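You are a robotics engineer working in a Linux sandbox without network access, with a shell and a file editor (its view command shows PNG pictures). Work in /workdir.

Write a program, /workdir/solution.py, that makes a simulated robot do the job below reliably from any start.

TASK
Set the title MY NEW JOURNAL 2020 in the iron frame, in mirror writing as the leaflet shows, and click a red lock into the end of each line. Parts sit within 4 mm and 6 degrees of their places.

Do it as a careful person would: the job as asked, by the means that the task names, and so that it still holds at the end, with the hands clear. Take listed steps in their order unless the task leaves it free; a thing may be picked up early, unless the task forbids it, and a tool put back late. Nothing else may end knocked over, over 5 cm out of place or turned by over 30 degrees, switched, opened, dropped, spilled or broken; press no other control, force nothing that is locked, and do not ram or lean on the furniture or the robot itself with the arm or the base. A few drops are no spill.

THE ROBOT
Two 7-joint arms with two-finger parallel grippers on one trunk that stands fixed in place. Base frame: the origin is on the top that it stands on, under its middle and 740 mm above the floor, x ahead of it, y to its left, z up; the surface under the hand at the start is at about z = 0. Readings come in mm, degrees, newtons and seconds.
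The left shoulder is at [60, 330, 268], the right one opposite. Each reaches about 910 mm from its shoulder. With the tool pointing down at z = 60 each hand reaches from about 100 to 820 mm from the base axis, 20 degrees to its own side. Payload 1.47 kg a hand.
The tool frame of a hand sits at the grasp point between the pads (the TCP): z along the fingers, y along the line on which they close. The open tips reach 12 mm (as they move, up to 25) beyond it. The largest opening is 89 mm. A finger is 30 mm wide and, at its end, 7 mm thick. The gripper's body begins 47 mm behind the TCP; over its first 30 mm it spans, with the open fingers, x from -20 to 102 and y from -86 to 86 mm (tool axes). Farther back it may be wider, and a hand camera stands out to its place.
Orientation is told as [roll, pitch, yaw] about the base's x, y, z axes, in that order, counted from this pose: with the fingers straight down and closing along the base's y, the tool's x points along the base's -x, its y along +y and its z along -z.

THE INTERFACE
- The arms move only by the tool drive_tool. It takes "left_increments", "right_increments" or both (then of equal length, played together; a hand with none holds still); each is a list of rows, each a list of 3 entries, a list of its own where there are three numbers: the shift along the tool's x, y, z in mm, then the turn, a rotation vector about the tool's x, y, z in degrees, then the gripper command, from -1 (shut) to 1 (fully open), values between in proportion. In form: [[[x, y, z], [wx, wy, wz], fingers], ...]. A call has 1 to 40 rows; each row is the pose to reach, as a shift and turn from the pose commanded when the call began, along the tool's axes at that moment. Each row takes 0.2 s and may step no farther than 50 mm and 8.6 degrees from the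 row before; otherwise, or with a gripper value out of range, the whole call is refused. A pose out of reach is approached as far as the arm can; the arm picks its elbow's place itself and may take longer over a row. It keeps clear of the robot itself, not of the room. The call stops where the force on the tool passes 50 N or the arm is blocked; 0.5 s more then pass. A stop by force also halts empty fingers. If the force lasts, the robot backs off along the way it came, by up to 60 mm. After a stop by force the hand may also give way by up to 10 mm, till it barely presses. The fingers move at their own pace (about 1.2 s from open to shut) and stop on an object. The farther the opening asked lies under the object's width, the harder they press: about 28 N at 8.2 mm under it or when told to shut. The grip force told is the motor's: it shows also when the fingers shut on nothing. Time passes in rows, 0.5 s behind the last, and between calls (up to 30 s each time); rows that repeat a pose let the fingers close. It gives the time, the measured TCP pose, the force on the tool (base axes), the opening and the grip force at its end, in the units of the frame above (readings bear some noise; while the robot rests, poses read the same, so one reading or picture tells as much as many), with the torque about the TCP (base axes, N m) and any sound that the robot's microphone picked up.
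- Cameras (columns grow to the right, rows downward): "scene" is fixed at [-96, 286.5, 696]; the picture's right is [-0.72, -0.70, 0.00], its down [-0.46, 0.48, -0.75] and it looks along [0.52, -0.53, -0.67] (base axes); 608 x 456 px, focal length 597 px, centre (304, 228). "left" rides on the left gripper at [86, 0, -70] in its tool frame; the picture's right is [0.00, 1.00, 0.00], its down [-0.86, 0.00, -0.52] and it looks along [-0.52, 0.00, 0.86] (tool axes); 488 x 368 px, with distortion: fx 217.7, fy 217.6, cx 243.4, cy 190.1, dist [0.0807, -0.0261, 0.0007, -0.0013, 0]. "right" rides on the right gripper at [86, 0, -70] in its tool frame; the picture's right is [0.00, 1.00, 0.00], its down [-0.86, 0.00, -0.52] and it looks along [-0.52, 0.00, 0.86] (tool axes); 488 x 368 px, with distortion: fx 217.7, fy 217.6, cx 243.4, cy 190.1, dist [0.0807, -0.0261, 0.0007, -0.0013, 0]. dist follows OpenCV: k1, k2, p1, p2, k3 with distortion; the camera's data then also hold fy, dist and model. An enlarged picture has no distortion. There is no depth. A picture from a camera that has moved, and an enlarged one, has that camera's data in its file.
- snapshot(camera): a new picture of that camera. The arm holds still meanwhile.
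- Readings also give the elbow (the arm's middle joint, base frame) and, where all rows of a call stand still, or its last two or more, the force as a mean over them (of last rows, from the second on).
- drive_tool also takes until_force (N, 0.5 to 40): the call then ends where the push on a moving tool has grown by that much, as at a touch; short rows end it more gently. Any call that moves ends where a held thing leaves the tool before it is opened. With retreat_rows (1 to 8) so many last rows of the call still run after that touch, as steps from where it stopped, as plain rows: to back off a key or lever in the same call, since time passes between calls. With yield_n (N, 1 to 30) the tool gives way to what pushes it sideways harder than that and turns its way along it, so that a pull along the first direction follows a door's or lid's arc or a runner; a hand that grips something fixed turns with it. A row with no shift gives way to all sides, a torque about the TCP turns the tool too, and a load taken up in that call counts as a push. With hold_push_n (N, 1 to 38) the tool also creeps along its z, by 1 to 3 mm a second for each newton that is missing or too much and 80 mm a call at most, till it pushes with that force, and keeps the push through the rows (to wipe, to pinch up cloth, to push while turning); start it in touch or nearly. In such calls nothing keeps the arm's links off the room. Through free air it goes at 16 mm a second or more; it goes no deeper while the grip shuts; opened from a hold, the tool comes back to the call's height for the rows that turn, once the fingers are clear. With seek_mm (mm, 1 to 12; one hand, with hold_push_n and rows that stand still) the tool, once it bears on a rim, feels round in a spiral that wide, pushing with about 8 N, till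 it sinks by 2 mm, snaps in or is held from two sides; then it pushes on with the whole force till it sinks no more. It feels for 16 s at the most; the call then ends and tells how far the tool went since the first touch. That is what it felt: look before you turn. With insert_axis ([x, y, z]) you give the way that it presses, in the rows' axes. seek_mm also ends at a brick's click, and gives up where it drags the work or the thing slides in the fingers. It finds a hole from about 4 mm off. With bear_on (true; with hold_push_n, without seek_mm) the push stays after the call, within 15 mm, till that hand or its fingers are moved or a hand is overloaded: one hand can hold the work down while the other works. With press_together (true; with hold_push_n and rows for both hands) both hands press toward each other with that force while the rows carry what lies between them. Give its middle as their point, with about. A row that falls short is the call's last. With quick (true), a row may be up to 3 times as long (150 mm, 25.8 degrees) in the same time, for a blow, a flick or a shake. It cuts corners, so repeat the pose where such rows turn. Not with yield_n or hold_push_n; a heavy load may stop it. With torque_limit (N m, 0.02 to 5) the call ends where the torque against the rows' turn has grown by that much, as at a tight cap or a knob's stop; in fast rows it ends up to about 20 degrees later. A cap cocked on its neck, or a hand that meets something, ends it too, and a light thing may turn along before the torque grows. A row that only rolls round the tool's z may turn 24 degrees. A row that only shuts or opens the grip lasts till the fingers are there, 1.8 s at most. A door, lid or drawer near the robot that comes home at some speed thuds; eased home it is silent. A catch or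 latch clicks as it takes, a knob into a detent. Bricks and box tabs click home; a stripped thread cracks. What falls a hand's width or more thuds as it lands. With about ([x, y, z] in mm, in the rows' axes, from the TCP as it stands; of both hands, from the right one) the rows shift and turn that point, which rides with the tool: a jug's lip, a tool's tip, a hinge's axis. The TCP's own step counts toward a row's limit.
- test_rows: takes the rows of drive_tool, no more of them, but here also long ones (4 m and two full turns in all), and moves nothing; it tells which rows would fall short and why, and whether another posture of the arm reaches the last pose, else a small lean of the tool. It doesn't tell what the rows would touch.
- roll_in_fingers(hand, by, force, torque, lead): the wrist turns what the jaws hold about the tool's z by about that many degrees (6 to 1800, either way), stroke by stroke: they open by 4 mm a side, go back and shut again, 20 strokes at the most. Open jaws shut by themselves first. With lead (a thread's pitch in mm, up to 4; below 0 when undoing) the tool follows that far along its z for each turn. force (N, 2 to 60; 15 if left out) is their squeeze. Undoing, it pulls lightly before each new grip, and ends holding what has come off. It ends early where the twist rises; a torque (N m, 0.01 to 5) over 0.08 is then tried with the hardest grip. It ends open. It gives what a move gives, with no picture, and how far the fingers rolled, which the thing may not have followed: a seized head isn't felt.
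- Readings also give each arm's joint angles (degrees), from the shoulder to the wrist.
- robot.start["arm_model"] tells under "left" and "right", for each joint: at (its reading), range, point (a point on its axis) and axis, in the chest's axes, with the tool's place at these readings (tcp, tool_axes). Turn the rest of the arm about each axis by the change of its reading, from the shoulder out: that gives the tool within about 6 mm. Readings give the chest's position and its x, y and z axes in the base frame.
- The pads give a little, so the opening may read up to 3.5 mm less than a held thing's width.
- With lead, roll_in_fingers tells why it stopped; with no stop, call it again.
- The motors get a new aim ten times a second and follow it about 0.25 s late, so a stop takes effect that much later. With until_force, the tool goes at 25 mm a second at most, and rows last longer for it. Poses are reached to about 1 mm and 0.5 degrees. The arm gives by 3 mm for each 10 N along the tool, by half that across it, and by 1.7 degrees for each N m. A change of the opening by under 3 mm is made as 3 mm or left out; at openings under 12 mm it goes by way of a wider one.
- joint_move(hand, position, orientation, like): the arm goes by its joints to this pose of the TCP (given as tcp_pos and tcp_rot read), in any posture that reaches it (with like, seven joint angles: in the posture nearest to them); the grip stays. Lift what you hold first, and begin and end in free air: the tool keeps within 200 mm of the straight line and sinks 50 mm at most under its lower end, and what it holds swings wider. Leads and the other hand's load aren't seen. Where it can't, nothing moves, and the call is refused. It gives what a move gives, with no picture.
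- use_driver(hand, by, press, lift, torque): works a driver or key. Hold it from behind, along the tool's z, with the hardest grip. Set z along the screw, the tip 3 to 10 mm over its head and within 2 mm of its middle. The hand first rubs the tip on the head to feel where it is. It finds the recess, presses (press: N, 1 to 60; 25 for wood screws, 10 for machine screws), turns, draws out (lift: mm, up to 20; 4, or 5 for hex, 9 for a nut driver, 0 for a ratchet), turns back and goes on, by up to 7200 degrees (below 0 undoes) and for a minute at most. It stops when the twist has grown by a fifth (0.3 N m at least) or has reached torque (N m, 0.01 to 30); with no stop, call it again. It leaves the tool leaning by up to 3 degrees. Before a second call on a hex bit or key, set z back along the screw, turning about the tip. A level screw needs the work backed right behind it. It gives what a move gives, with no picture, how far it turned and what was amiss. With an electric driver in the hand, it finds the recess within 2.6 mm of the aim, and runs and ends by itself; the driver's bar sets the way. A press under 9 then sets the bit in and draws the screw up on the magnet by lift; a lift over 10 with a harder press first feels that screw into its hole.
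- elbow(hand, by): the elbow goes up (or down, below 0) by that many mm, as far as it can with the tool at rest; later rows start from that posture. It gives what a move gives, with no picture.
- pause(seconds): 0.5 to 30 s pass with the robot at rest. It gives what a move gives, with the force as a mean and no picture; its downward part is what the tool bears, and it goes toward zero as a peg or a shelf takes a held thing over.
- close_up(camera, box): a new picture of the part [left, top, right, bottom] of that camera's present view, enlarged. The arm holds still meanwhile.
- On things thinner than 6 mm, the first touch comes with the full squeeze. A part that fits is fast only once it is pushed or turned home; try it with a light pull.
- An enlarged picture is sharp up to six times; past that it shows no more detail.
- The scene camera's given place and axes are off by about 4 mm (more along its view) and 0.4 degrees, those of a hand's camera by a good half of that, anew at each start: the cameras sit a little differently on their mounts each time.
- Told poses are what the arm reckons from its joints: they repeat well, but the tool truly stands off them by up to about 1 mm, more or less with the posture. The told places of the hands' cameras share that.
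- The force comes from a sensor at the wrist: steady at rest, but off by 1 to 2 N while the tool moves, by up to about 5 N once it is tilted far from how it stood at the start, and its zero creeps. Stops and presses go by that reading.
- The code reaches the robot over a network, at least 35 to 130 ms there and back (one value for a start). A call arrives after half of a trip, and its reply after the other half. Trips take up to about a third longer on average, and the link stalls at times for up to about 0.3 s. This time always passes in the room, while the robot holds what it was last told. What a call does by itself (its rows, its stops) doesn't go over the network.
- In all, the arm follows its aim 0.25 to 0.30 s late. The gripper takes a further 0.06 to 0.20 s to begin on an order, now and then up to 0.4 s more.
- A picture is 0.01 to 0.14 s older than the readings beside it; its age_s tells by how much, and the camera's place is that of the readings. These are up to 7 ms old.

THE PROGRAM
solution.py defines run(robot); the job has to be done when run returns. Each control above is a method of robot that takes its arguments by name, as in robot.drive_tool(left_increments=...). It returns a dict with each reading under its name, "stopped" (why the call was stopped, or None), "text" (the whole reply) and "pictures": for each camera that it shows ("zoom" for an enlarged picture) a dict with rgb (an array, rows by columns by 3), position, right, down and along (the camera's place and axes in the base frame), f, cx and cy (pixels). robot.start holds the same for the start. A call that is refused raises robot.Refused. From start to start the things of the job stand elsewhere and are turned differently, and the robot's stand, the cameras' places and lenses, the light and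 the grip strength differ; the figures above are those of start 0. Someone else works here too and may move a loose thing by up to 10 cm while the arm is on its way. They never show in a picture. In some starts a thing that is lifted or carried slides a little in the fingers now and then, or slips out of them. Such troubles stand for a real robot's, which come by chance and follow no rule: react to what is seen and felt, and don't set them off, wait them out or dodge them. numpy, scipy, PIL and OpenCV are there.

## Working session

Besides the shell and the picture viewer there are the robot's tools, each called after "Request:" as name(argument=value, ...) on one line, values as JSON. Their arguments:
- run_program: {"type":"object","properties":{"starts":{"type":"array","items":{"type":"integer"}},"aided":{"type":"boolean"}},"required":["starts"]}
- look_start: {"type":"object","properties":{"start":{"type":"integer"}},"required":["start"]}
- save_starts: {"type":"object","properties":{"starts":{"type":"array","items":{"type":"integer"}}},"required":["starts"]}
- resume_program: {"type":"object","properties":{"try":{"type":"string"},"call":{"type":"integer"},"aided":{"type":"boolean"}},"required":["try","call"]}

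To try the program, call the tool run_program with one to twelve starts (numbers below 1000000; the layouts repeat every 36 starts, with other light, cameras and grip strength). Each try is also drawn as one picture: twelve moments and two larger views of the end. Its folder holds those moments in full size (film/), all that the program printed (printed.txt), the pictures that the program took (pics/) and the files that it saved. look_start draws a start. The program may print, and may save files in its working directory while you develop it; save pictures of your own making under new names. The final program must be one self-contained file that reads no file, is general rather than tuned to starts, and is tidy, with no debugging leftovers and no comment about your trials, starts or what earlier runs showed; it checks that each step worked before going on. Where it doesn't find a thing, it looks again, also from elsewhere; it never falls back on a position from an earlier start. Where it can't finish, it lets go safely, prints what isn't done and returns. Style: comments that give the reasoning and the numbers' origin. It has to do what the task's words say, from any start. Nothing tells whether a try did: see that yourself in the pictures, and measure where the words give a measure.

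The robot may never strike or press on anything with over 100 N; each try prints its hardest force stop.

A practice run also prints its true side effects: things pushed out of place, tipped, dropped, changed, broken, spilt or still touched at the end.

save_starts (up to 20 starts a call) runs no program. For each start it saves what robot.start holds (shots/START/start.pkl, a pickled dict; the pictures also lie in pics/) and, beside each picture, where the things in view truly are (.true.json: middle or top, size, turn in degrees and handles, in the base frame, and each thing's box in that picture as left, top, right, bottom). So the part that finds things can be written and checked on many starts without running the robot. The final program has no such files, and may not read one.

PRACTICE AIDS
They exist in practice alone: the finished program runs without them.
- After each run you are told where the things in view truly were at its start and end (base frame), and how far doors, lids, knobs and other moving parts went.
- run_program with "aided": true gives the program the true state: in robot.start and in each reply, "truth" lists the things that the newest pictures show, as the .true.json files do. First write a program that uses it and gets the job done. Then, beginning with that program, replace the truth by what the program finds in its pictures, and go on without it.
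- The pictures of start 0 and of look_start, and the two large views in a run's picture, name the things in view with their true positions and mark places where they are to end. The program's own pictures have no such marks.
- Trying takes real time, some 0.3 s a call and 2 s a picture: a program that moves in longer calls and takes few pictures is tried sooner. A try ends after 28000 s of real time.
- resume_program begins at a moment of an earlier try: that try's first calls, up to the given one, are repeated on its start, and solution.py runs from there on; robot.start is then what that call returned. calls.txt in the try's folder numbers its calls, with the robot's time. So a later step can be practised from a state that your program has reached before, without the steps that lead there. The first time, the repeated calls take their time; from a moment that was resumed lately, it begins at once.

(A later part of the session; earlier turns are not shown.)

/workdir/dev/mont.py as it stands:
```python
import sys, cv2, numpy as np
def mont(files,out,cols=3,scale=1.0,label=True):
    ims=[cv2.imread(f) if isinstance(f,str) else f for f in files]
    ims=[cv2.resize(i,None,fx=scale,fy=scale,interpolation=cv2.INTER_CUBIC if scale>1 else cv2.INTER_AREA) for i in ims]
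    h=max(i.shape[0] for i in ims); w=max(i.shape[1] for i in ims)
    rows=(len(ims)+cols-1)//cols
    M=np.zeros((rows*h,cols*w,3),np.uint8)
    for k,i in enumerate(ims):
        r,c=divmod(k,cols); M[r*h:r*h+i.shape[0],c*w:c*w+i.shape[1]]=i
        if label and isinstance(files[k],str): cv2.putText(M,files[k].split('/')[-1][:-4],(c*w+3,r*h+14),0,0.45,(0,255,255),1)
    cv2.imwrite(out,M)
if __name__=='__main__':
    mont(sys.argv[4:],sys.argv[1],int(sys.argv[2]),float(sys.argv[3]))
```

```bash
cd /workdir; cat src/50_motion* src/60_survey*
```

```text
# ---------------------------------------------------------------- moving

class Trouble(Exception):
    """A step did not work; the message says what was seen or felt."""


class NoWay(Trouble):
    """The arm cannot get there; it stands in free air and has touched nothing."""


class Slipped(Trouble):
    """The held part has left the fingers."""


def turn_between(a, b):
    """Rotation vector (degrees, in a's axes) from pose a to pose b."""
    return Rotation.from_matrix(a[:3, :3].T @ b[:3, :3]).as_rotvec(degrees=True)


class Arm:
    """One arm: its latest readings, the pose it was last told, and its moves and pictures."""

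    def __init__(self, robot, side, room):
        self.robot, self.side, self.reading = robot, side, robot.start
        self.planner = Planner(room, side)
        self.lens = View(robot.start["pictures"][side])
        self.aim, self.opening = self.measured, FULL_OPENING
        self.load = None        # spheres round the held part, in the hand's axes
        self.mount = None
        self.settled = True
        self.snaps = 0          # how many the microphone has heard

    measured = property(lambda self: hand_pose(self.reading, self.side))
    joints = property(lambda self: np.array(self.reading[self.side + "_joint angles"]))
    force = property(lambda self: np.array(self.reading[self.side + "_force"]))
    width = property(lambda self: self.reading[self.side + "_gripper_width"])

    def shape(self):
        """Spheres round the gripper as it is now, and round what it holds."""
        gripper = gripper_spheres(round(self.width))
        return gripper if self.load is None else np.vstack([gripper, self.load])

    def call(self, control, **arguments):
        self.reading = control(**arguments)
        self.settled = control == self.robot.pause
        self.snaps += "snap" in str(self.reading.get("heard"))
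        if self.load is not None and (self.width < 12 or "left the" in (self.reading["stopped"] or "")):
            self.load, self.aim = None, self.measured
            raise Slipped("the part slipped out of the fingers")

    def settle(self):
        if not self.settled:
            self.call(self.robot.pause, seconds=0.5)

    def rows(self, goal, step):
        """The straight way to the goal as the robot takes it, in rows of `step` mm."""
        shift, turn = moved(np.linalg.inv(self.aim), goal[:3, 3]), turn_between(self.aim, goal)
        count = int(np.clip(np.ceil(max(np.linalg.norm(shift) / step, np.linalg.norm(turn) / 5)), 1, 40))
        flip, fingers = FLIP.diagonal()[:3], 2 * self.opening / FULL_OPENING - 1
        return {self.side + "_increments": [[(shift * flip * k).tolist(), (turn * flip * k).tolist(), fingers]
                                            for k in np.arange(1, count + 1) / count]}

    def can_drive(self, goal):
        return "would fall short" not in self.robot.test_rows(**self.rows(goal, 15))["text"]

    def drive(self, goal, step=25.0, touch=None):
        """Go straight to the goal. With `touch` (N) the move ends at such a push, and the answer
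        says whether it did; any other stop is a trouble."""
        start = self.aim
        shift, turn = moved(np.linalg.inv(start), goal[:3, 3]), turn_between(start, goal)
        self.call(self.robot.drive_tool, **self.rows(goal, step), **({"until_force": touch} if touch else {}))
        self.aim, why = goal, self.reading["stopped"]
        if not why:
            return False
        if not touch or "changed by" not in why:
            self.aim = self.measured
            raise Trouble(why)
        # After a touch the robot's aim stays on the rows' line, as far along as the tool has come.
        share = moved(np.linalg.inv(start), self.measured[:3, 3]) @ shift / max(shift @ shift, 1e-6)
        self.aim = start @ pose(*shift * share)
        self.aim[:3, :3] = start[:3, :3] @ Rotation.from_rotvec(turn * np.clip(share, 0, 1), degrees=True).as_matrix()
        return True

    def shift(self, offset, **how):
        return self.drive(pose(*offset) @ self.aim, **how)

    def fingers(self, opening):
        if opening != self.opening:
            self.opening = opening
            self.drive(self.aim)

    def joint_move(self, posture):
        """One straight move of the joints; the answer says whether the arm took that posture."""
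        T = self.planner.mirror @ hand_at(posture) @ self.planner.mirror
        try:
            self.call(self.robot.joint_move, hand=self.side, position=T[:3, 3].tolist(), like=posture.tolist(),
                      orientation=Rotation.from_matrix(T[:3, :3]).as_euler("xyz", degrees=True).tolist())
        except self.robot.Refused:
            return False
        self.aim = T
        if self.reading["stopped"]:
            self.aim = self.measured
            raise Trouble(self.reading["stopped"])
        return np.linalg.norm(elbow_at(self.joints) - elbow_at(posture)) < 25

    def travel(self, goal):
        """Go to this posture by a route that the planner has checked, leg by leg."""
        barred = []
        for _ in range(5):
            route = self.planner.route(self.joints, goal, self.shape(), self.load is not None, barred)
            if route is None:
                break
            for posture in route:
                leg = (self.joints, posture)
                if not self.joint_move(posture):
                    barred.append(leg)
                    break
            else:
                return
        raise NoWay("no clear route")

    def go(self, T):
        """Travel to this pose of the hand in the best posture that is clear."""
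        postures = self.planner.postures(T, self.joints)
        if len(postures):
            for posture in postures[self.planner.gap(postures, self.shape(), TRAVEL_FLOOR) > 4][:3]:
                with contextlib.suppress(NoWay):
                    return self.travel(posture)
        raise NoWay("no clear posture")

    def look(self, point=None, radius=None):
        """A picture at rest: the whole view, or one enlarged to `radius` mm about the point."""
        self.settle()
        if point is None:
            pictures = self.robot.snapshot(camera=self.side)["pictures"]
        else:
            view = self.lens.from_hand(self.measured)
            half = view.size / 2 * min(radius * view.scale(point) / (view.size[1] / 2), 1)
            middle = np.clip(view.pixels(point), half, view.size - half)
            pictures = self.robot.close_up(camera=self.side, box=np.r_[middle - half, middle + half].tolist())["pictures"]
        return View(pictures.get("zoom") or pictures[self.side], self.mount)
# ---------------------------------------------------------------- finding things

ALL_PARTS = "".join(letters + LOCK for letters, _, _ in LINES) + "19"      # with the two spare figures
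SURE = 0.45             # wrong readings of a face stay under 0.4
SEARCH_GRID = MAP[::6, ::6].reshape(-1, 3)


class Part:
    """A loose thing on the table: the likeliest kind, its pose, and how sure that reading is."""

    def __init__(self, certainty, kind, T):
        self.certainty, self.kind, self.T = certainty, kind, T
        self.looks = 1

    place = property(lambda self: self.T[:2, 3])
    sure = property(lambda self: self.certainty > SURE)

    def box(self):
        half = (self.kind.width / 2, DEPTH / 2, self.kind.height / 2) if self.sure else (16, 16, 14)
        return self.T @ pose(z=half[2]), half


def lumps(view, table_colour):
    """Middles of the lumps of a block's size that are much warmer in colour than the table."""
    offset, uv = tints(view) - table_colour, view.pixels(MAP + [0, 0, 12])
    warm = lookup(np.float32(offset[..., 1] - offset[..., 0] > 0.4), uv) * view.inside(uv)
    warm = cv2.morphologyEx(np.float32(warm), cv2.MORPH_CLOSE, np.ones((5, 5)))       # over a black letter
    score = cv2.GaussianBlur(warm, (0, 0), 3) - cv2.GaussianBlur(warm, (0, 0), 9)
    return MAP[(score == maximum_filter(score, 13)) & (score > 0.2)][:, :2]


def plain_sight(view, points):
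    """Whether a hand camera shows these points steeply enough to read a face, above its fingers
    (which begin at row 225) and far enough in for an enlarged picture."""
    uv, ray = view.from_hand(view.hand).pixels(points), view.eye - points
    return view.inside(uv, 22) & (uv[..., 1] < 215) & (np.hypot(ray[..., 0], ray[..., 1]) < 1.25 * ray[..., 2])


class Survey:
    """What the right hand's camera has found: the frame and the loose parts."""

    def __init__(self, arm, room):
        self.arm, self.room = arm, room
        self.frame, self.parts, self.placed = None, [], []      # placed: (kind, pose in the frame)
        self.table_colour = table_tint(arm.lens)

    # -- the frame

    def solids(self):
        """Corners of everything that may hide the frame's edges."""
        return ([moved(part.T, part.kind.corners) for part in self.parts]
                + [moved(self.frame @ T, kind.corners) for kind, T in self.placed])

    def frame_in(self, view):
        """The frame's pose as this view has it, or None."""
        score, T = search_frame(view, self.table_colour)
        if score > 0.45:
            T, support = fit_frame(view, fit_frame(view, T, reaches=(5, 4, 3))[0], tilt=0.5)
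            if support > 0.5:
                return T
        return None

    def find_frame(self, view, solids):
        """The frame's pose in a near view, also if it has been moved; the level pose is kept."""
        solids = solids + gripper_solids(view.hand, self.arm.width)
        T, support = fit_frame(view, self.frame, solids + self.solids(), tilt=0.5)
        LOG.note("frame", round(support, 2), (np.linalg.inv(self.frame) @ T)[:3, 3].round(2))
        if support < 0.55:
            raise Trouble("the frame is not where it was")
        if np.linalg.norm(T[:2, 3] - self.frame[:2, 3]) > 3 or abs(wrap(yaw_of(T) - yaw_of(self.frame))) > 1.5:
            self.frame = pose(*T[:2, 3], 0, yaw_of(T))
        return T

    def seated(self, kind, slot):
        """The pose in the frame of a part that has just been set."""
        expected = self.frame @ slot
        view = self.arm.look(moved(expected, [0, 0, 15]), 35)
        fits = [fit_part(view, kind, expected @ pose(x), (2, 1.5, 0.5, 2, 1, 1)) for x in (0, -2, 2)]
        T, support = max(fits, key=lambda fit: fit[1] * kind.likeness(view, fit[0]))
        LOG.note("seated", round(support, 2), round(kind.likeness(view, T), 2), (np.linalg.inv(expected) @ T)[:3, 3].round(1))
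        return np.linalg.inv(self.frame) @ T

    def calibrate(self):
        """Look at the frame from all sides, near and far; that shows how the camera is mounted."""
        views, frames = [], []
        for turn, aside, height in ((0, 120, 230), (90, 0, 110), (180, 120, 230), (-90, 0, 110),
                                    (0, 0, 120), (180, 0, 120), (45, 0, 180)):
            T = self.frame @ pose(yaw=turn) @ pose(86 - 0.36 * (height + 70), aside, height)    # 20 degrees off plumb
            with contextlib.suppress(NoWay):
                self.arm.go(T)
                view = self.arm.look()
                self.table_colour = table_tint(view)
                self.room.add(view, 2, self.table_colour)
                frame = self.frame_in(view)
                if frame is not None:
                    views.append(view)
                    frames.append(frame)
                    self.frame = pose(*frame[:2, 3], 0, yaw_of(frame))
            if len(views) == 4:
                break
        if len(views) < 2:
            raise Trouble("the frame does not show where it was expected")
        self.arm.mount, self.frame = fit_mount(views, frames)

    # -- the parts

    def bare(self, view, place):
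        """Whether the view shows bare table where a part at this place would be."""
        uv = view.pixels(corners((*(place - 3), 8), (*(place + 3), 14)))
        off = np.linalg.norm(lookup(tints(view), uv[None]) - self.table_colour, axis=2)
        return view.inside(uv).all() and np.mean(off < TABLE_TOLERANCE) > 0.7

    def forget_missing(self, view):
        self.parts = [part for part in self.parts if not self.bare(view, part.place)]

    def near(self, place, within=17):
        return next((part for part in self.parts if np.linalg.norm(part.place - place) < within), None)

    def on_table(self, place):
        """Whether this place is on the open table: not in the frame, on a leaflet or on a wall."""
        inside = np.abs(moved(np.linalg.inv(self.frame), [*place, 0])[:2]) < np.add(FRAME_OUTER, 4)
        return not inside.all() and self.room.gap(np.array([*(place - [12, -12]), 0])) > 0

    def read(self, view, place):
        """Read the part at this place in a close view; keep the surer of the old and new readings."""
        new = Part(*recognise(view, pose(*place)))
        if not new.sure:
            new.T = pose(*place, 0, yaw_of(new.T))
        old = self.near(new.place)
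        if old is None:
            self.parts.append(new)
            return new
        old.looks += 1
        if new.certainty > old.certainty:
            old.certainty, old.kind, old.T = new.certainty, new.kind, new.T
        return old

    def read_all(self, close):
        """Read the lumps in a close view that are new or unread; gives the places of all it shows."""
        self.forget_missing(close)
        shown = [place for place in lumps(close, self.table_colour)
                 if close.inside(close.pixels(corners((*(place - 20), 0), (*(place + 20), 23)))).mean() > 0.7]
        for place in filter(self.unread, shown):
            self.read(close, place)
        return shown

    def unread(self, place):
        part = self.near(place)
        return self.on_table(place) and (part is None or not part.sure and part.looks < 3)

    def take_stock(self):
        """Take a whole picture from here and a close one of each lump in it that is not yet read."""
        view = self.arm.look()
        self.table_colour = table_tint(view)
        self.room.add(view, 1, self.table_colour)
        self.forget_missing(view)
        todo = sorted((place for place in lumps(view, self.table_colour)
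                       if self.unread(place) and plain_sight(view, np.array([*place, 12]))),
                      key=lambda place: np.linalg.norm(place - self.frame[:2, 3]))
        while todo and self.lacking(ALL_PARTS):
            group = [place for place in todo if np.linalg.norm(place - todo[0]) < 75]
            middle = (np.min(group, axis=0) + np.max(group, axis=0)) / 2
            shown = self.read_all(self.arm.look([*middle, 12], 62))
            rest = [place for place in todo if not any(np.linalg.norm(place - other) < 15 for other in shown)]
            todo = rest if len(rest) < len(todo) else rest[1:]
        return view

    def lacking(self, names):
        """Those of the names that no part found or set accounts for."""
        known = [part.kind.name for part in self.parts if part.sure] + [kind.name for kind, _ in self.placed]
        return list((collections.Counter(names) - collections.Counter(known)).elements())

    def search(self, middle, spread, found, tries):
        """Look from one place after another, each showing the most of what is still unseen within
        about `spread` mm of `middle`, until found() holds."""
        x, y, _ = SEARCH_GRID.T
        worth = 1 / (1 + (np.hypot(x - middle[0], y - middle[1]) / spread) ** 6) * (x > 40)
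        stations = [pose(*SHOULDER[:2], 0, bearing) @ pose(reach, 0, height, yaw)
                    for bearing in range(-60, 61, 20) for reach in (240, 340, 440, 540)
                    for height in (200, 310) for yaw in (45, 90, 135, 180, 225, 270, 315)]
        sights = np.array([plain_sight(self.arm.lens.from_hand(T), SEARCH_GRID) for T in stations])
        while tries and sights.any() and not found():
            # The table may reach a little farther than it has been seen to.
            worth *= ((y > self.room.wall - 40) & (x < self.room.back + 40)
                      & (x < self.room.foot[cell_of(x, y)[1]] + 60)) * 0.9 + 0.1
            best = np.argmax(sights @ worth)
            sight, sights[best] = sights[best].copy(), False
            with contextlib.suppress(NoWay):
                self.arm.go(stations[best])
                view = self.take_stock()
                bare = np.linalg.norm(tints(view) - self.table_colour, axis=2) < TABLE_TOLERANCE
                worth[sight] *= np.where(lookup(np.uint8(bare), view.pixels(SEARCH_GRID[sight])[None])[0], 0.02, 0.4)
                tries -= 1
        return found()
```

```bash
cd /workdir; cat src/70_hands* src/80_job* dev/log_tail.py dev/build.py
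```

```text
# ---------------------------------------------------------------- taking parts up and putting them down

CARRY = 44.0            # height of a carried part's foot: over everything loose, yet a short fall
# With the TCP this high over a part's foot, the tips stay 1.7 mm above the frame's wood when the
# part stands in its channel, and still hold 9 mm of it.
GRIP_HEIGHT = 36.5

# The hand's pose in the part's axes, the size between the fingers, and whether the part can go
# into the frame as it is held.
Grip = collections.namedtuple("Grip", "hand size direct")


def direct_grips(kind):
    """From above by the head and foot sides, the fingers 2 mm short of the side that is to meet
    the neighbour; the camera may be on either side."""
    return [Grip(pose(kind.width / 2 - FINGER_HALF - 2, 0, GRIP_HEIGHT, yaw), DEPTH, True) for yaw in (0, 180)]


def fetching_grips(kind, lean):
    """By either pair of sides, with the hand leaning, for parts that stand close to something."""
    tips = 5 + FINGER_HALF * np.sin(np.radians(lean))
    return [Grip(pose(yaw=yaw) @ pose(slide, 0, tips, pitch=pitch) @ pose(z=TIP), kind.width if yaw % 180 else DEPTH, False)
            for yaw in (0, 90, 180, 270) for pitch in {lean, -lean} for slide in ((0,) if lean else (0, -9, 9))]


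class Handler:
    """Takes parts off the table and puts them back on it."""

    def __init__(self, arm, survey):
        self.arm, self.survey = arm, survey
        self.kind = self.grip = None        # of the part in the fingers

    def finger_room(self, T, opening, but=None):
        """How far the gripper at T keeps off the frame and the loose parts."""
        balls = gripper_spheres(round(opening))
        balls = np.c_[moved(T, balls[:, :3]), balls[:, 3]][None]
        boxes = [part.box() for part in self.survey.parts if part is not but and np.linalg.norm(part.place - T[:2, 3]) < 200]
        boxes.append((self.survey.frame, (*FRAME_OUTER, WOOD_TOP)))
        boxes += [Part(1, kind, self.survey.frame @ place).box() for kind, place in self.survey.placed]
        return box_gap(balls, boxes)[0]

    def way_down(self, T, opening, margin):
        """The best posture, CARRY above T, from which the hand can sink straight to T with this
        margin: (cost, posture), or None."""
        planner, hand = self.arm.planner, gripper_spheres(round(opening))
        above = planner.postures(pose(z=CARRY) @ T, self.arm.joints)
        below = postures_for(T)
        if not len(above) or not len(below):
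            return None
        below = below[np.linalg.norm(above[:, None] - below, axis=2).argmin(axis=1)]
        clear = np.minimum(planner.gap(above, hand, 0), planner.gap(below, hand, 0)) > margin
        clear &= np.abs(above - below).max(axis=1) < 30
        cost = strain(above) + strain(below) + np.linalg.norm(above - self.arm.joints, axis=1) / 10
        return (cost[clear].min(), above[clear][cost[clear].argmin()]) if clear.any() else None

    def approaches(self, part, usable):
        """Ways to take the part, the best first: (part's pose, grip, opening, posture above it).
        Direct grips come before those that need a second grip, and roomy ones before tight ones."""
        kind = part.kind
        turned = [part.T @ pose(yaw=yaw) for yaw in range(0, 360, kind.period)]
        groups = [list(itertools.product(turned, filter(usable, direct_grips(kind))))]
        groups += [[(part.T, grip) for grip in fetching_grips(kind, lean)] for lean in (0, 12, 24, 34)]
        for arm_margin, finger_margin in ((10, 2.0), (2, 0.0), (-2, -3.0)):
            for group in groups:
                ways = []
                for T, grip in group:
                    opening = next((grip.size + play for play in (13, 8)
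                                    if self.finger_room(T @ grip.hand, grip.size + play, part) > finger_margin), None)
                    way = opening and self.way_down(T @ grip.hand, opening, arm_margin)
                    if way:
                        ways.append((way[0], T, grip, opening, way[1]))
                yield from (way[1:] for way in sorted(ways, key=lambda way: way[0]))

    def pick(self, part, usable):
        """Go to the part, look at it again and lift it."""
        arm, survey, kind = self.arm, self.survey, part.kind
        for T, grip, opening, posture in itertools.islice(self.approaches(part, usable), 12):
            arm.fingers(opening)
            with contextlib.suppress(NoWay):
                arm.travel(posture)
                if arm.can_drive(T @ grip.hand):
                    break
        else:
            raise Trouble("found no way to reach it")
        # It, or a neighbour, may have been moved while the arm was on its way.
        view = arm.look([*part.place, 12], 50)
        survey.room.add(view, 3, survey.table_colour)
        survey.parts.remove(part)
        part = survey.read(view, part.place) if not survey.bare(view, part.place) else None
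        survey.read_all(view)
        if part is None or not part.sure or part.kind is not kind:
            raise Trouble("it is no longer where it was seen")
        turn = wrap(yaw_of(part.T) - yaw_of(T), kind.period)
        if np.linalg.norm(part.place - T[:2, 3]) > 7 or abs(turn) > 8:
            raise Trouble("it has been moved")
        T = pose(*part.place, 0, yaw_of(T) + turn)
        arm.drive(pose(z=CARRY - 12) @ T @ grip.hand)
        if arm.drive(T @ grip.hand, step=2, touch=5):
            raise Trouble("the fingers met something on their way down")
        arm.fingers(0)
        if abs(arm.width - grip.size) > 2.5:
            raise Trouble(f"the fingers closed to {arm.width:.0f} mm, not on it")
        survey.parts.remove(part)
        self.kind, self.grip = kind, grip
        arm.load = np.c_[moved(np.linalg.inv(grip.hand), kind.corners), np.zeros(8)]
        arm.shift([0, 0, CARRY], step=15)

    def let_go(self, play):
        self.arm.load = None
        self.arm.fingers(self.grip.size + play)
        self.kind = self.grip = None

    def free_places(self):
        """Places on bare table, in easy reach and away from other things, the handiest first."""
        survey, places = self.survey, SEARCH_GRID[:, :2]
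        bare = distance_transform_edt(survey.room.table, sampling=CELL)[cell_of(*places.T)]
        outside = np.abs(moved(np.linalg.inv(survey.frame), SEARCH_GRID)[:, :2]) - FRAME_OUTER
        room = np.min([np.linalg.norm(places - part.place, axis=1) - 18 for part in survey.parts]
                      + [outside.max(axis=1), bare + 15, survey.room.gap(SEARCH_GRID) - 40], axis=0)
        reach = np.linalg.norm(places - SHOULDER[:2], axis=1)
        detour = sum(np.linalg.norm(places - T[:2, 3], axis=1) for T in (survey.frame, self.arm.aim))
        merit = np.minimum(room, 50) - detour / 25 - np.maximum(np.abs(reach - 400) - 130, 0) / 3
        order = np.argsort(-merit)
        return places[order[room[order] > 30]]

    def put_down(self, usable):
        """Stand the held part on free table, turned so that it can be taken by a direct grip."""
        arm, kind, grip = self.arm, self.kind, self.grip
        now = yaw_of(arm.aim @ np.linalg.inv(grip.hand))
        for place, turn in itertools.product(self.free_places()[:60:2], (0, 45, -45, 90, -90, 135, -135, 180)):
            T = pose(*place, 0, now + turn)
            if not any(self.finger_room(T @ then.hand, then.size + 13) > 4 and self.way_down(T @ then.hand, then.size + 13, 14)
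                       for then in filter(usable, direct_grips(kind))):
                continue
            way = self.finger_room(T @ grip.hand, grip.size + 10) > 3 and self.way_down(T @ grip.hand, grip.size + 10, 12)
            if way:
                with contextlib.suppress(NoWay):
                    arm.travel(way[1])
                    if not arm.can_drive(T @ grip.hand):
                        continue
                    # The part may hang a little lower than it was taken; much more means a thing below.
                    if not arm.drive(pose(z=3) @ T @ grip.hand, step=2, touch=4):
                        arm.drive(pose(z=-2) @ T @ grip.hand, step=0.8, touch=3)
                    if (arm.aim @ np.linalg.inv(grip.hand))[2, 3] > 11:
                        arm.drive(pose(z=CARRY) @ T @ grip.hand)
                        continue
                    self.let_go(10)
                    self.survey.parts.append(Part(0.99, kind, T))
                    return arm.shift([0, 0, CARRY])
        raise Trouble("found no free place to put it down")

    def held_pose(self):
        """Where the held part is, from a close picture. It can only slide and turn along the pads,
        so other guesses are tried in that plane unless it is plainly where it was taken."""
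        arm, kind = self.arm, self.kind
        expected = arm.measured @ np.linalg.inv(self.grip.hand)
        view = arm.look(moved(expected, [0, 0, 10]), 30)
        expected = view.hand @ np.linalg.inv(self.grip.hand)
        best = (0.0, None)
        for x, z, pitch in sorted(itertools.product((0, -2.5, 2.5, -5, 5), (0, -2.5, 2.5, -5, -7.5), (0, -8, 8)),
                                  key=lambda guess: np.linalg.norm(np.divide(guess, (1, 1, 3)))):
            guess = expected @ pose(x, 0, z + 15, pitch=pitch) @ pose(z=-15)
            T, support = fit_part(view, kind, guess, (3, 1, 3, 0.4, 4, 0.2), (3, 2.2, 1.6, 1.1, 0.7, 0.5))
            best = max(best, (support, T), key=lambda fit: fit[0])
            if support > 0.66:
                break
        if best[0] < 0.5:
            raise Trouble("it does not show in the fingers as it should")
        return best[1]
# ---------------------------------------------------------------- the job

def slots():
    """Each part's kind and pose in the frame, in the leaflet's order: the lines one by one, packed
    from the right, and then the locks, each in the middle of the space left at a line's end."""
    letters, locks = [], []
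    for names, y, half in LINES:
        edge = half
        for kind in map(KINDS.get, names):
            letters.append((kind, pose(edge - kind.width / 2, y, FLOOR)))
            edge -= kind.width
        locks.append((KINDS[LOCK], pose((edge - half) / 2, y, FLOOR)))
    return letters + locks


class Job:
    def __init__(self, robot):
        self.robot, self.room = robot, Room()
        self.start_views = {name: View(picture) for name, picture in robot.start["pictures"].items()}
        for name, view in self.start_views.items():
            self.room.add(view, 6 if name == "scene" else 2, table_tint(view))
        self.arm = Arm(robot, "right", self.room)
        self.survey = Survey(self.arm, self.room)
        self.handler = Handler(self.arm, self.survey)

    def prepare(self):
        """Fold the left arm away over its own base, then find the frame and the parts."""
        left, survey = Arm(self.robot, "left", self.room), self.survey
        left.planner.note_other_arm(self.arm.joints)
        left.go(pose(340, 330, 400, 180))
        self.arm.planner.note_other_arm(left.joints)
        survey.frame = max((search_frame(view, table_tint(view)) for view in self.start_views.values()),
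                           key=lambda found: found[0])[1]
        survey.calibrate()
        survey.search(survey.frame[:2, 3], 420, lambda: not survey.lacking(ALL_PARTS), 8)

    def find(self, kind, around):
        """The nearest known part of this kind; if there is none, look for it, first `around` here."""
        survey = self.survey

        def found():
            return [part for part in survey.parts if part.sure and part.kind is kind]

        if not (survey.search(around, 140, found, 3) or survey.search(survey.frame[:2, 3], 500, found, 10)):
            raise Trouble("it is nowhere to be seen")
        return min(found(), key=lambda part: np.linalg.norm(part.place - survey.frame[:2, 3]))

    def insert(self, slot):
        """Lower the held part into its channel, a little left of its place, and slide it home."""
        arm, survey, handler = self.arm, self.survey, self.handler
        kind, (x, y, _) = handler.kind, slot[:3, 3]
        arm.go(survey.frame @ pose(x - 5, y, CARRY) @ handler.grip.hand)
        # The part and the frame are measured from the same spot, so the camera's errors cancel.
        part = handler.held_pose()
        seen = np.linalg.inv(survey.find_frame(arm.look(), [moved(part, kind.corners)])) @ part
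        pitch = -np.degrees(np.arcsin(seen[2, 0]))
        hold = np.linalg.inv(survey.frame @ pose(*seen[:3, 3], yaw_of(seen), pitch * (abs(pitch) > 3))) @ arm.measured
        LOG.note("seen", (seen[:3, 3] - [x - 5, y, CARRY]).round(2), round(yaw_of(seen), 2), round(pitch, 1), "aim-meas", (arm.aim - arm.measured)[:3, 3].round(2))

        def to(*place, **how):
            return arm.drive(survey.frame @ pose(*place) @ hold, **how)

        def where():
            return (np.linalg.inv(survey.frame) @ arm.aim @ np.linalg.inv(hold))[:3, 3]

        def slide(limit):
            """Push to the right until the part goes no farther."""
            for _ in range(4):
                before = where()[0]
                if not to(limit + 3, *where()[1:], step=0.6, touch=3) or where()[0] > min(limit - 0.7, before + 99) or where()[0] < before + 0.4:
                    break
            LOG.note("slid", round(where()[0] - limit, 2))

        if np.linalg.norm(seen[:2, 3] - [x - 5, y]) > 3 or abs(pitch) > 3:
            to(x - 5, y, seen[2, 3])
        if to(x - 5, y, WOOD_TOP + 2.5, step=2.5, touch=5) and where()[2] > WOOD_TOP + 5:
            raise Trouble("it met something above the channel")
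        entry = x - 5
        if kind.name == LOCK:
            # The lock has under 3 mm of play along the line: feel for the last letter, then step back.
            slide(x + 1.4)
            entry = where()[0] - 1.2
        # The channel is 1 mm wider than the part; where it catches on the rim, try beside.
        for dx, dy in ((0, 0), (0, 0.6), (0, -0.6), (0, 1.2), (0, -1.2), (0.7, 0), (0.7, 0.7), (0.7, -0.7), (0, 1.9), (0, -1.9)):
            if dx or dy or kind.name == LOCK:
                to(entry + dx, y + dy, min(where()[2] + 0.8, WOOD_TOP + 2.5))
            to(entry + dx, y + dy, FLOOR - 3, step=0.7, touch=3)
            LOG.note("down", dx, dy, round(where()[2], 1))
            if where()[2] < WOOD_TOP - 4:
                break
        else:
            raise Trouble("it would not enter the channel")
        if kind.name != LOCK:
            arm.shift([0, 0, 1])
            slide(x)
        handler.let_go(6)
        arm.shift([0, 0, CARRY - FLOOR])

    def click(self, slot):
        """Press a lock home with the shut fingertips, kept off the taller letter beside it."""
        arm = self.arm
        arm.fingers(0)
        lock = self.survey.frame @ slot
        target = pose(*moved(lock, [-10, 0, KINDS[LOCK].height + TIP]), yaw_of(arm.aim))
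        arm.drive(pose(z=6) @ target, touch=5)
        arm.drive(pose(z=-4) @ target, step=0.7, touch=3)
        arm.settle()
        rest, snaps = arm.force, arm.snaps
        # The arm gives 1 mm for 2.4 N, and slews sideways as it does; locks take up to 35 N.
        for _ in range(14):
            push = arm.force - rest
            if arm.snaps > snaps or push[2] > 41:
                break
            arm.shift([*(0.1 * push[:2]), -np.clip((43 - push[2]) / 3, 0.7, 2.5)], step=0.9)
        LOG.note("pressed", (arm.force - rest).round(1), arm.snaps - snaps)
        arm.drive(pose(z=CARRY - 10) @ target)
        if arm.snaps == snaps:
            raise Trouble("the lock did not click")

    def set_part(self, kind, slot):
        arm, survey, handler = self.arm, self.survey, self.handler

        def usable(grip):
            return handler.way_down(survey.frame @ slot @ grip.hand, DEPTH + 6, 5) is not None

        around = survey.frame[:2, 3]
        for _ in range(8):
            try:
                part = self.find(kind, around)
                around = part.place
                handler.pick(part, usable)
                if not handler.grip.direct:
                    handler.put_down(usable)
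                    continue
                self.insert(slot)
                seat = survey.seated(kind, slot)
                survey.placed.append((kind, slot))
                if kind.name == LOCK:
                    self.click(seat)
                return
            except Trouble as trouble:
                LOG.note("TROUBLE", kind.name, trouble); print("TROUBLE", kind.name, LOG.n, str(trouble)[:90])
                if len(survey.placed) and survey.placed[-1][1] is slot:
                    return
                if isinstance(trouble, Slipped):
                    around = arm.measured[:2, 3]
                    handler.kind = handler.grip = None
                elif arm.load is None:
                    arm.fingers(max(arm.opening, arm.width + 8))
                lowest = np.min(moved(arm.aim, arm.shape()[:, :3])[:, 2] - arm.shape()[:, 3])
                if lowest < CARRY - 2:
                    arm.shift([0, 0, CARRY - lowest])
                if arm.load is not None:
                    handler.put_down(usable)
        raise Trouble("too many tries")


def run(robot):
    global JOB
    job = JOB = Job(robot)
    job.prepare()
    for kind, slot in slots():
        LOG.note("PART", kind.name)
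        try:
            job.set_part(kind, slot)
        except Trouble as trouble:
            print("Not done from", kind.name, "on:", trouble)
            break
    job.arm.go(job.survey.frame @ pose(20, 0, 170))
    job.arm.look(job.survey.frame[:3, 3], 95)

# ---- development only: log every call, keep the state
import pickle, time, traceback
class Logged:
    def __init__(s, r):
        s._r=r; s.start=r.start; s.Refused=r.Refused; s.n=0; s.log=open('log.txt','w'); s.fn={}; s.t0=time.time()
    def note(s,*a): print('   #',*a,file=s.log,flush=True)
    def __getattr__(s,name):
        if name not in s.fn:
            def f(**kw):
                s.n+=1
                try: r=getattr(s._r,name)(**kw)
                except s.Refused as e:
                    print(s.n,name,'REFUSED',e,{k:np.round(v,1).tolist() for k,v in kw.items() if k in('position','orientation','like','box')},file=s.log,flush=True); raise
                h=kw.get('hand') or ('left' if 'left_increments' in kw else 'right'); t='%d %s'%(s.n,name[:5])
                if h+'_tcp_pos' in r:
                    t+=' t%.0f %s %s F%s w%s'%(r['time_s'],r[h+'_tcp_pos'],r[h+'_tcp_rot'],r[h+'_force'],r[h+'_gripper_width'])
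                    if name=='joint_move': t+=' q%s dq%s'%(np.round(kw['like']).astype(int).tolist(),np.round(np.subtract(r[h+'_joint angles'],kw['like'])).astype(int).tolist())
                    if name=='drive_tool': t+=' by%s q%s'%(np.round(kw[h+'_increments'][-1][0],1).tolist(),np.round(r[h+'_joint angles']).astype(int).tolist())
                if r.get('stopped'): t+=' STOP '+('touch' if 'changed by' in r['stopped'] else r['stopped'])
                if name=='test_rows': t+=' '+r['text'][:170]
                if r.get('heard'): t+=' HEARD '+str(r['heard'])
                print(t.replace(', ',','),file=s.log,flush=True); return r
            s.fn[name]=f
        return s.fn[name]
_run=run
_prepare=Job.prepare
def prepare(self):
    _prepare(self); S=self.survey
    LOG.note('mount',np.round(self.arm.mount,2),'frame',S.frame[:2,3].round(1),round(yaw_of(S.frame),2),'lacking',S.lacking(ALL_PARTS))
    pickle.dump(dict(room=S.room.__dict__,frame=S.frame,mount=self.arm.mount,parts=[(p.certainty,p.kind.name,p.T) for p in S.parts],tint=S.table_colour),open('state.pkl','wb'))
Job.prepare=prepare
def run(robot):
    global LOG
    LOG=Logged(robot)
    try: _run(LOG)
    except Exception: traceback.print_exc(); print(traceback.format_exc()[-900:])
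    try:
        S=JOB.survey; pickle.dump(dict(room=S.room.__dict__,frame=S.frame,mount=JOB.arm.mount,parts=[(p.certainty,p.kind.name,p.T) for p in S.parts],placed=[(k.name,T) for k,T in S.placed],tint=S.table_colour),open('end.pkl','wb'))
    except Exception: pass
    print('calls',LOG.n,'real %.0f s'%(time.time()-LOG.t0),'cpu %.0f'%time.process_time())
import sys; sys.path.insert(0,'/workdir/dev')
from common import source
# build.py            -> the plain program;  build.py a.py b.py -> with these development tails
src=source().rstrip()+'\n'
import re
src=re.sub(r'\n{4,}','\n\n\n',src)
for f in sys.argv[1:]: src+='\n\n'+open('/workdir/dev/'+f).read()
compile(src,'solution.py','exec'); open('/workdir/solution.py','w').write(src); print(src.count('\n'),'lines')
```

View /workdir/start0/pics/000_scene.png

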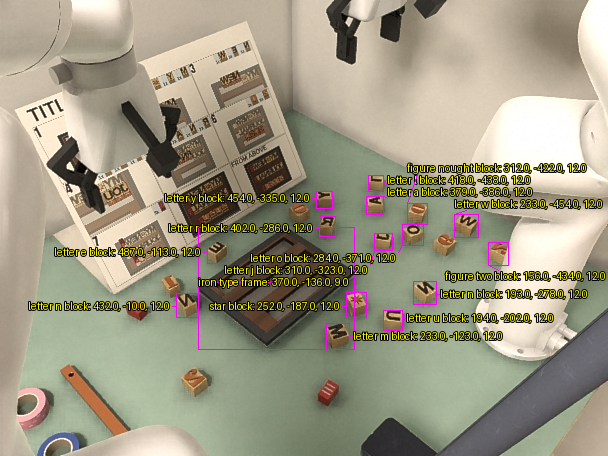

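```bash
cd /workdir; ls runs/015_start4 | head; grep "#" runs/015_start4/log.txt | cut -c6-90 | tr '\n' ';' | sed 's/PART/\nPART/g' | cut -c1-420; cat dev/common.py dev/pic.py
```

```text
calls.txt
end.pkl
film
film.png
log.txt
pics
printed.txt
solution.py
state.pkl
mount [ 0.   -0.03 -0.95  0.18 -0.12  0.2 ] frame [ 373.8 -369.1] -89.75 lacking [];
PART M;frame 0.91 [-0.82 -0.63 -0.19];seen [ 0.84 -0.66 -0.51] -0.14 0.3 aim-meas [-0.38  0.38  0.2 ];down 0 0 7.1;slid -1.35;seated 0.8 0.5 [-0.5 -0.3  0.7];
PART Y;frame 0.94 [-0.7  -0.27  0.04];seen [-2.25 -0.83 -1.02] 0.01 0.7 aim-meas [-0.08 -0.12  0.  ];down 0 0 7.3;slid -1.85;seated 0.66 0.64 [-0.8 -0.5  0.3];
PART *;frame 0.94 [-0.36 -0.29  0.12];seen [-2.46 -0.88 -1.21] -0.32 -0.4 aim-meas [-0.07  0.08  0.  ];down 0 0 7.0;slid -2.05;seated 0.71 0.75 [-0.9  0.1  0.1];
PART N;frame 1.0 [-0.39  0.07 -0.1 ];seen [ 1.03 -1.2  -2.3 ] -0.06 0.2 aim-meas [0.44 0.18 0.2 ];down 0 0 6.2;slid 3.0;seated 0.85 0.86 [-1.   0.4  0.2];
PART E;frame 0.93 [-0.43  0.28 -0.01];seen [ 2.81 -0.67 -2.28] 0.05 0.7 aim-meas [-0.35 -0.42  0.3 ];down 0 0 6.3;slid 1.71;seated 0.93 0.83 [-0.9  0.2  0.5];
PART W;frame 0.97 [0.33 0.22 0.18];seen [-2.72 -1.45 -1.6 ] -0.19 1.0 aim-meas [ 0.07 -0.03  0.2 ];down 0 0 7.2;slid -1.61;seated 0.73 0.57 [-1.6  0.4  0.6];
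PART J;frame 0.86 [-0.56 -0.07  0.09];seen [ 0.62 -1.37 -0.87] -0.01 -0.4 aim-meas [-0.07  0.47 -0.3 ];down 0 0 15.2;down 0 0.6 16.1;down 0 -0.6 7.3;slid -1.48;seated 0.69 0.63 [-0.4 -0.5  1. ];
PART O;frame 0.93 [-0.83 -0.03 -0.15];seen [ 0.49 -0.24 -0.67] 0.04 -1.1 aim-meas [-0.14 -0.63 -0.1 ];down 0 0 7.0;slid 2.09;seated 0.91 0.89 [-1.  -0.3  0.6];
PART U;frame 0.93 [-0.01 -0.4   0.33];seen [-0.94 -1.04 -1.27] -0.06 1.2 aim-meas [-0.44 -0.33  0.1 ];down 0 0 14.9;down 0 0.6 14.9;down 0 -0.6 7.1;slid -2.03;seated 0.67 0.53 [-0.8 -0.4  0.4];
PART R;frame 0.95 [ 0.1  -0.03  0.18];seen [-1.34 -0.78 -1.8 ] 0.07 0.2 aim-meas [-0.42 -0.43  0.1 ];down 0 0 14.8;down 0 0.6 15.0;down 0 -0.6 7.1;slid -2.04;seated 0.7 0.5 [-0.9 -0.5  0.3];
PART N;frame 1.0 [ 0.4   0.02 -0.39];seen [-0.47 -0.41 -1.22] 0.0 -0.7 aim-meas [-0.61 -0.13  0.3 ];down 0 0 7.1;slid 0.93;seated 0.94 0.87 [-1.   0.2  0.3];
PART A;frame 0.96 [-0.39  0.06  0.26];seen [-2.56 -0.63 -0.83] -0.14 1.1 aim-meas [-0.8  -0.33 -0.2 ];down 0 0 15.0;down 0 0.6 15.8;down 0 -0.6 14.7;down 0 1.2 16.1;down 0 -1.2 7.2;slid -0.85;seated 0.69 0.61 [-1.4 -0.3  0.2];
PART L;frame 0.96 [0.05 0.22 0.13];seen [-0.59 -0.99 -1.52] -0.0 0.2 aim-meas [-0.49 -0.13 -0.  ];down 0 0 14.7;down 0 0.6 15.4;down 0 -0.6 6.9;slid -0.79;seated 0.68 0.79 [-1.4  0.   0.5];
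PART 2;frame 0.92 [ 0.12 -0.23 -0.86];seen [-0.37 -0.22  1.08] 0.23 -0.1 aim-meas [-0.06 -0.13 -0.5 ];down 0 0 8.3;slid 0.34;seated 0.92 0.74 [-0.7 -0.1  0.6];
PART 0;TROUBLE 0 it is no longer where it was seen;frame 0.94 [-0.65 -0.02 -0.46];seen [1.15 0.02 0.23] 0.14 -1.8 aim-meas [-0.96  0.47 -0.4 ];down 0 0 16.1;down 0 0.6 8.2;slid 0.65;seated 0.91 0.81 [-0.4  0.5  0.6];
PART 2;frame 1.0 [ 0.14  0.   -0.02];seen [ 0.06 -0.92 -1.16] 0.15 -1.3 aim-meas [-0.07  0.17  0.1 ];down 0 0 7.2;slid 0.46;seated 0.91 0.75 [-0.6  0.2  0.5];
PART 0;TROUBLE 0 it is no longer where it was seen;TROUBLE 0 it is no longer where it was seen;TROUBLE 0 it is no longer where it was seen;TROUBLE 0 it is no longer where it was seen;TROUBLE 0 it is no longer where it was seen;TROUBLE 0 it is no longer where it was seen;TROUBLE 0 it is no longer where it was seen;TROUBLE 0 it is no longer where it was seen;
import glob, json, sys, os, pickle, time
import numpy as np, cv2
sys.path.insert(0,'/workdir/dev')
from mont import mont
def source(upto='99'):
    return ''.join(open(f).read()+'\n\n' for f in sorted(glob.glob('/workdir/src/*.py')) if os.path.basename(f)[:2]<=upto)
def loadpic(path):
    j=json.load(open(path[:-4]+'.json')); p=dict(j); p['rgb']=cv2.imread(path)[:,:,::-1].copy(); return p
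_a=np.array([-.5182,0,.8552]); _d=np.array([-.8552,0,-.5182])
CAMT=np.eye(4); CAMT[:3]=np.array([[0,1,0],_d,_a,[86,0,-70]]).T
def hand_from_pic(p):
    C=np.eye(4); C[:3]=np.array([p[k] for k in('right','down','along','position')]).T
    return C@np.linalg.inv(CAMT)@np.diag([-1.,1,-1,1])
def draw(view,pts,img=None,col=(0,255,0),k=2):
    if img is None: img=cv2.resize(view.rgb[:,:,::-1],None,fx=k,fy=k,interpolation=cv2.INTER_CUBIC)
    for u in (view.pixels(pts)+0.5)*k-0.5:
        if np.all(np.abs(u)<5000): cv2.circle(img,(int(round(u[0]*8)),int(round(u[1]*8))),8,col,-1,cv2.LINE_AA,3)
    return img
def picfiles(run):
    """my call number -> picture file"""
    fs=[f for f in sorted(glob.glob(run+'/pics/*.png'),key=lambda f:int(os.path.basename(f).split('_')[0])) if not os.path.basename(f).startswith('000')]
    ns=[int(l.split()[0]) for l in open(run+'/log.txt') if l.split()[1:2] in (['close'],['snaps'])]
    return dict(zip(ns,fs))
import sys; sys.path.insert(0,'/workdir/dev')
from common import *
# pic.py run n n n [run n n ...] : the pictures at or before these calls of the log
ims=[]
for a in sys.argv[1:]:
    if not a.isdigit(): P=picfiles('/workdir/runs/'+a); continue
    n=max(k for k in P if k<=int(a)); im=cv2.imread(P[n]); cv2.putText(im,str(n),(4,16),0,.55,(0,255,255),1); ims.append(im)
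mont(ims,'/workdir/v/a.png',min(4,len(ims)),1)
```

```bash
cd /workdir; grep -n -A32 "PART Y" runs/015_start4/log.txt | cut -c1-200
```

```text
71:   # PART Y
72-64 drive t90 [422.6,-426.1,80.8] [-0.1,0.0,90.4] F[0.2,0.0,0.2] w38.9 by[0.0,-0.0,-0.0] q[12,-3,-27,148,-2,35,77]
73-65 joint t94 [520.6,-618.4,82.4] [14.5,-10.0,-125.6] F[0.3,0.6,1.2] w38.9 q[4,22,-34,124,0,24,-83] dq[0,0,0,0,0,0,0]
74-66 joint t96 [538.7,-682.6,79.0] [-0.2,-24.0,-73.5] F[0.5,1.0,1.5] w38.9 q[0,31,-35,116,0,20,-135] dq[-2,-1,2,0,-3,0,2]
75-67 test_ every row is in reach
76-68 pause t97 [538.7,-682.4,79.1] [-0.1,-24.1,-73.6] F[0.3,0.7,1.5] w38.9
77-69 close
78-70 drive t99 [537.7,-680.0,67.6] [-0.1,-24.1,-73.6] F[0.6,0.3,1.4] w38.9 by[7.5,-0.5,9.8] q[-2,31,-32,117,-3,18,-132]
79-71 drive t102 [538.3,-680.4,34.8] [-0.1,-24.0,-73.6] F[0.5,0.6,1.8] w38.9 by[13.0,-0.0,29.2] q[-4,36,-30,117,-2,15,-131]
80-72 drive t104 [538.3,-680.4,34.8] [-0.1,-24.1,-73.6] F[0.3,0.8,2.0] w25.9 by[-0.0,-0.0,-0.0] q[-4,36,-30,117,-2,15,-131]
81-73 drive t105 [537.6,-680.3,79.0] [-0.1,-24.0,-73.6] F[0.4,0.2,1.1] w25.9 by[-17.9,-0.0,-40.2] q[-2,30,-32,117,-4,20,-131]
82-74 joint t106 [421.4,-629.8,78.6] [-0.2,-24.1,-73.5] F[0.6,1.1,1.2] w25.9 q[30,18,-64,145,-1,9,-136] dq[-2,-1,1,0,-6,0,5]
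83-75 test_ every row is in reach
84-76 drive t111 [422.1,-630.0,38.0] [-0.1,-24.0,-73.5] F[0.4,0.6,1.4] w25.9 by[16.7,0.0,37.5] q[14,22,-48,144,-3,2,-133]
85-77 drive t113 [422.1,-629.6,34.8] [-0.1,-24.0,-73.5] F[0.3,0.8,1.9] w25.9 by[2.0,-0.0,4.6] q[13,23,-47,144,-3,2,-133] STOP touch
86-78 drive t115 [422.1,-629.6,34.8] [-0.1,-24.0,-73.5] F[0.3,0.9,1.6] w35.9 by[-0.0,-0.0,-0.0] q[13,23,-47,144,-3,2,-133]
87-79 drive t116 [421.9,-629.9,78.8] [-0.1,-24.0,-73.4] F[0.5,0.7,1.5] w35.9 by[-17.9,-0.0,-40.2] q[27,16,-63,145,-9,10,-130]
88-80 drive t117 [422.1,-630.0,78.7] [-0.1,-24.0,-73.5] F[0.4,0.6,1.4] w38.9 by[-0.0,-0.0,-0.0] q[27,16,-62,145,-9,10,-130]
89-81 joint t119 [420.5,-643.5,83.3] [-2.4,-5.6,-73.9] F[-0.2,0.0,0.2] w38.9 q[-22,13,-18,129,-2,36,-143] dq[-1,0,1,0,0,0,0]
90-82 joint t120 [427.0,-646.7,80.5] [0.1,-0.2,-73.7] F[-0.3,0.1,0.2] w38.9 q[-41,15,0,124,0,41,-147] dq[0,0,0,0,0,0,0]
91-83 test_ every row is in reach
92-84 pause t121 [426.7,-646.8,80.4] [0.1,-0.2,-73.7] F[-0.3,-0.1,0.1] w38.9
93-85 close
94-86 drive t122 [426.0,-647.7,68.3] [0.1,-0.2,-73.7] F[0.1,-0.2,0.0] w38.9 by[-0.8,-0.7,12.0] q[-40,16,0,125,0,38,-147]
95-87 drive t126 [426.6,-647.9,36.8] [0.2,-0.2,-73.7] F[0.1,0.0,0.3] w38.9 by[0.0,-0.0,32.0] q[-41,21,0,125,0,34,-148]
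96-88 drive t128 [426.6,-647.8,36.8] [0.2,-0.2,-73.7] F[-0.2,-0.2,0.3] w25.9 by[0.0,-0.0,-0.0] q[-41,21,0,125,0,34,-148]
97-89 drive t129 [426.3,-647.5,80.7] [0.0,0.0,-73.7] F[0.0,-0.2,-0.1] w25.9 by[0.0,-0.0,-44.0] q[-41,15,0,124,0,40,-147]
98-90 joint t134 [420.9,-399.3,80.6] [0.0,0.2,90.4] F[0.1,-0.1,0.2] w25.9 q[-11,-4,0,149,0,35,79] dq[-1,0,1,0,0,0,0]
99-91 pause t135 [421.0,-399.7,80.5] [0.0,0.1,90.3] F[0.0,-0.1,0.1] w25.9
100-92 close
101-93 snaps
102-   # frame 0.94 [-0.7  -0.27  0.04]
103-   # seen [-2.25 -0.83 -1.02] 0.01 0.7 aim-meas [-0.08 -0.12  0.  ]
```

```bash
cd /workdir; grep -n -B6 -A3 "frame 0.0" runs/015_start0/log.txt | cut -c1-170 | head -24; grep -n -B3 "no longer" runs/015_start4/log.txt | grep close | cut -c1-60 | head; cat dev/t_grips.py | head -30
```

```text
134-114 drive t149 [430.6,-17.1,36.7] [0.0,0.1,-98.3] F[0.2,-0.3,0.3] w26.1 by[-0.0,0.0,-0.0] q[39,21,2,125,-1,34,-41]
135-115 drive t150 [430.7,-17.1,80.4] [0.0,0.0,-98.3] F[0.0,-0.2,-0.1] w26.1 by[-0.0,0.0,-44.0] q[38,15,2,124,-1,40,-41]
136-116 joint t154 [416.7,-125.1,80.0] [-0.1,-0.1,91.1] F[0.0,-0.1,-0.1] w26.1 q[30,3,0,140,0,36,119] dq[9,0,-9,0,1,0,-1]
137-117 pause t155 [416.7,-124.7,81.0] [0.0,-0.1,90.6] F[0.1,-0.1,-0.1] w26.1
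138-118 close
139-119 snaps
140:   # frame 0.0 [0. 0. 0.]
141-   # TROUBLE N the frame is not where it was
142-120 joint t158 [381.0,26.4,80.5] [0.2,-0.1,91.0] F[0.1,-0.3,0.2] w26.1 q[48,14,0,125,0,40,137] dq[0,0,0,0,0,0,-1]
143-121 test_ every row is in reach
--
155-133 drive t177 [379.8,28.5,36.6] [0.2,0.0,91.0] F[0.3,-0.3,0.4] w26.1 by[-0.0,0.0,-0.0] q[49,20,0,126,0,34,137]
156-134 drive t179 [379.7,28.4,80.8] [0.2,0.0,91.0] F[0.0,-0.3,-0.1] w26.1 by[-0.0,0.0,-44.0] q[49,14,0,125,0,40,137]
157-135 joint t181 [416.9,-122.9,80.7] [0.2,0.0,91.0] F[0.1,0.0,0.2] w26.1 q[30,3,0,140,0,36,119] dq[7,0,-7,0,1,0,-1]
158-136 pause t182 [416.9,-123.0,80.7] [0.2,0.0,91.0] F[0.2,-0.2,0.1] w26.1
159-137 close
160-138 snaps
161:   # frame 0.0 [0. 0. 0.]
162-   # TROUBLE N the frame is not where it was
163-139 joint t184 [395.2,26.9,80.5] [0.0,0.0,90.7] F[0.2,-0.4,0.0] w26.1 q[47,16,0,123,0,41,136] dq[0,0,0,0,0,0,0]
164-140 test_ every row is in reach
--
176-152 drive t204 [394.5,27.0,36.9] [0.0,0.1,90.7] F[0.1,0.0,0.6] w26.1 by[-0.0,0.0,-0.0] q[47,21,0,124,0,35,136]
177-153 drive t205 [394.0,26.8,81.2] [0.0,0.0,90.7] F[0.1,-0.2,-0.1] w26.1 by[-0.0,0.0,-44.0] q[47,16,0,123,0,41,136]
526-428 close
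605-493 close
618-505 close
631-517 close
644-529 close
657-541 close
670-553 close
683-565 close
696-577 close
import sys; sys.path.insert(0,'/workdir/dev')
from common import *
exec(source('80'))
np.set_printoptions(suppress=True,precision=0,linewidth=170)
class R: pass
def load(run,f='state.pkl'):
    s=int(run.split('start')[1].strip('/')); st=pickle.load(open(run+'/'+f,'rb')); r=R(); r.start=pickle.load(open(f'/workdir/shots/{s%18}/start.pkl','rb'))
    J=Job(r); J.room.__dict__.update(st['room']); J.survey.frame=st['frame']; J.survey.parts=[Part(c,KINDS[n],T) for c,n,T in st['parts']]
    J.arm.planner.note_other_arm(np.array([0,-36,0,120,0,96,0.])); return J
if __name__=='__main__':
  for run in sys.argv[1:]:
    J=load(run); H=J.handler; S=J.survey; out=[]; t0=time.time()
    for kind,slot in slots():
        def usable(grip): return H.way_down(S.frame@slot@grip.hand,DEPTH+6,5) is not None
        home=H.way_down(S.frame@slot@direct_grips(kind)[0].hand,32,5) or H.way_down(S.frame@slot@direct_grips(kind)[1].hand,32,5); J.arm.reading['right_joint angles']=home[1]
        c=[p for p in S.parts if p.sure and p.kind is kind]
        if not c: out.append(kind.name+':missing'); continue
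        p=min(c,key=lambda p:np.linalg.norm(p.place-S.frame[:2,3])); t=time.time()
        w=next(H.approaches(p,usable),None)
        if w is None: out.append(kind.name+':NONE%s'%p.place)
        else:
            T,g,op,q=w; r=J.arm.planner.route(home[1],q,gripper_spheres(round(op))); lean=np.degrees(np.arccos(g.hand[2,2]))
            out.append('%s:%s%s s%.0f g%.0f f%.0f r%s'%(kind.name,'D' if g.direct else 'F%.0f'%lean,'' if op-g.size>10 else 'n',strain(q),J.arm.planner.gap(q,gripper_spheres(round(op)),0)[0],H.finger_room(T@g.hand,op,p),r and len(r))+(' %.0fs'%(time.time()-t) if time.time()-t>2 else ''))
        S.parts.remove(p); S.placed.append((kind,slot))
    print(run,'%.0fs'%(time.time()-t0),' | '.join(out))
```

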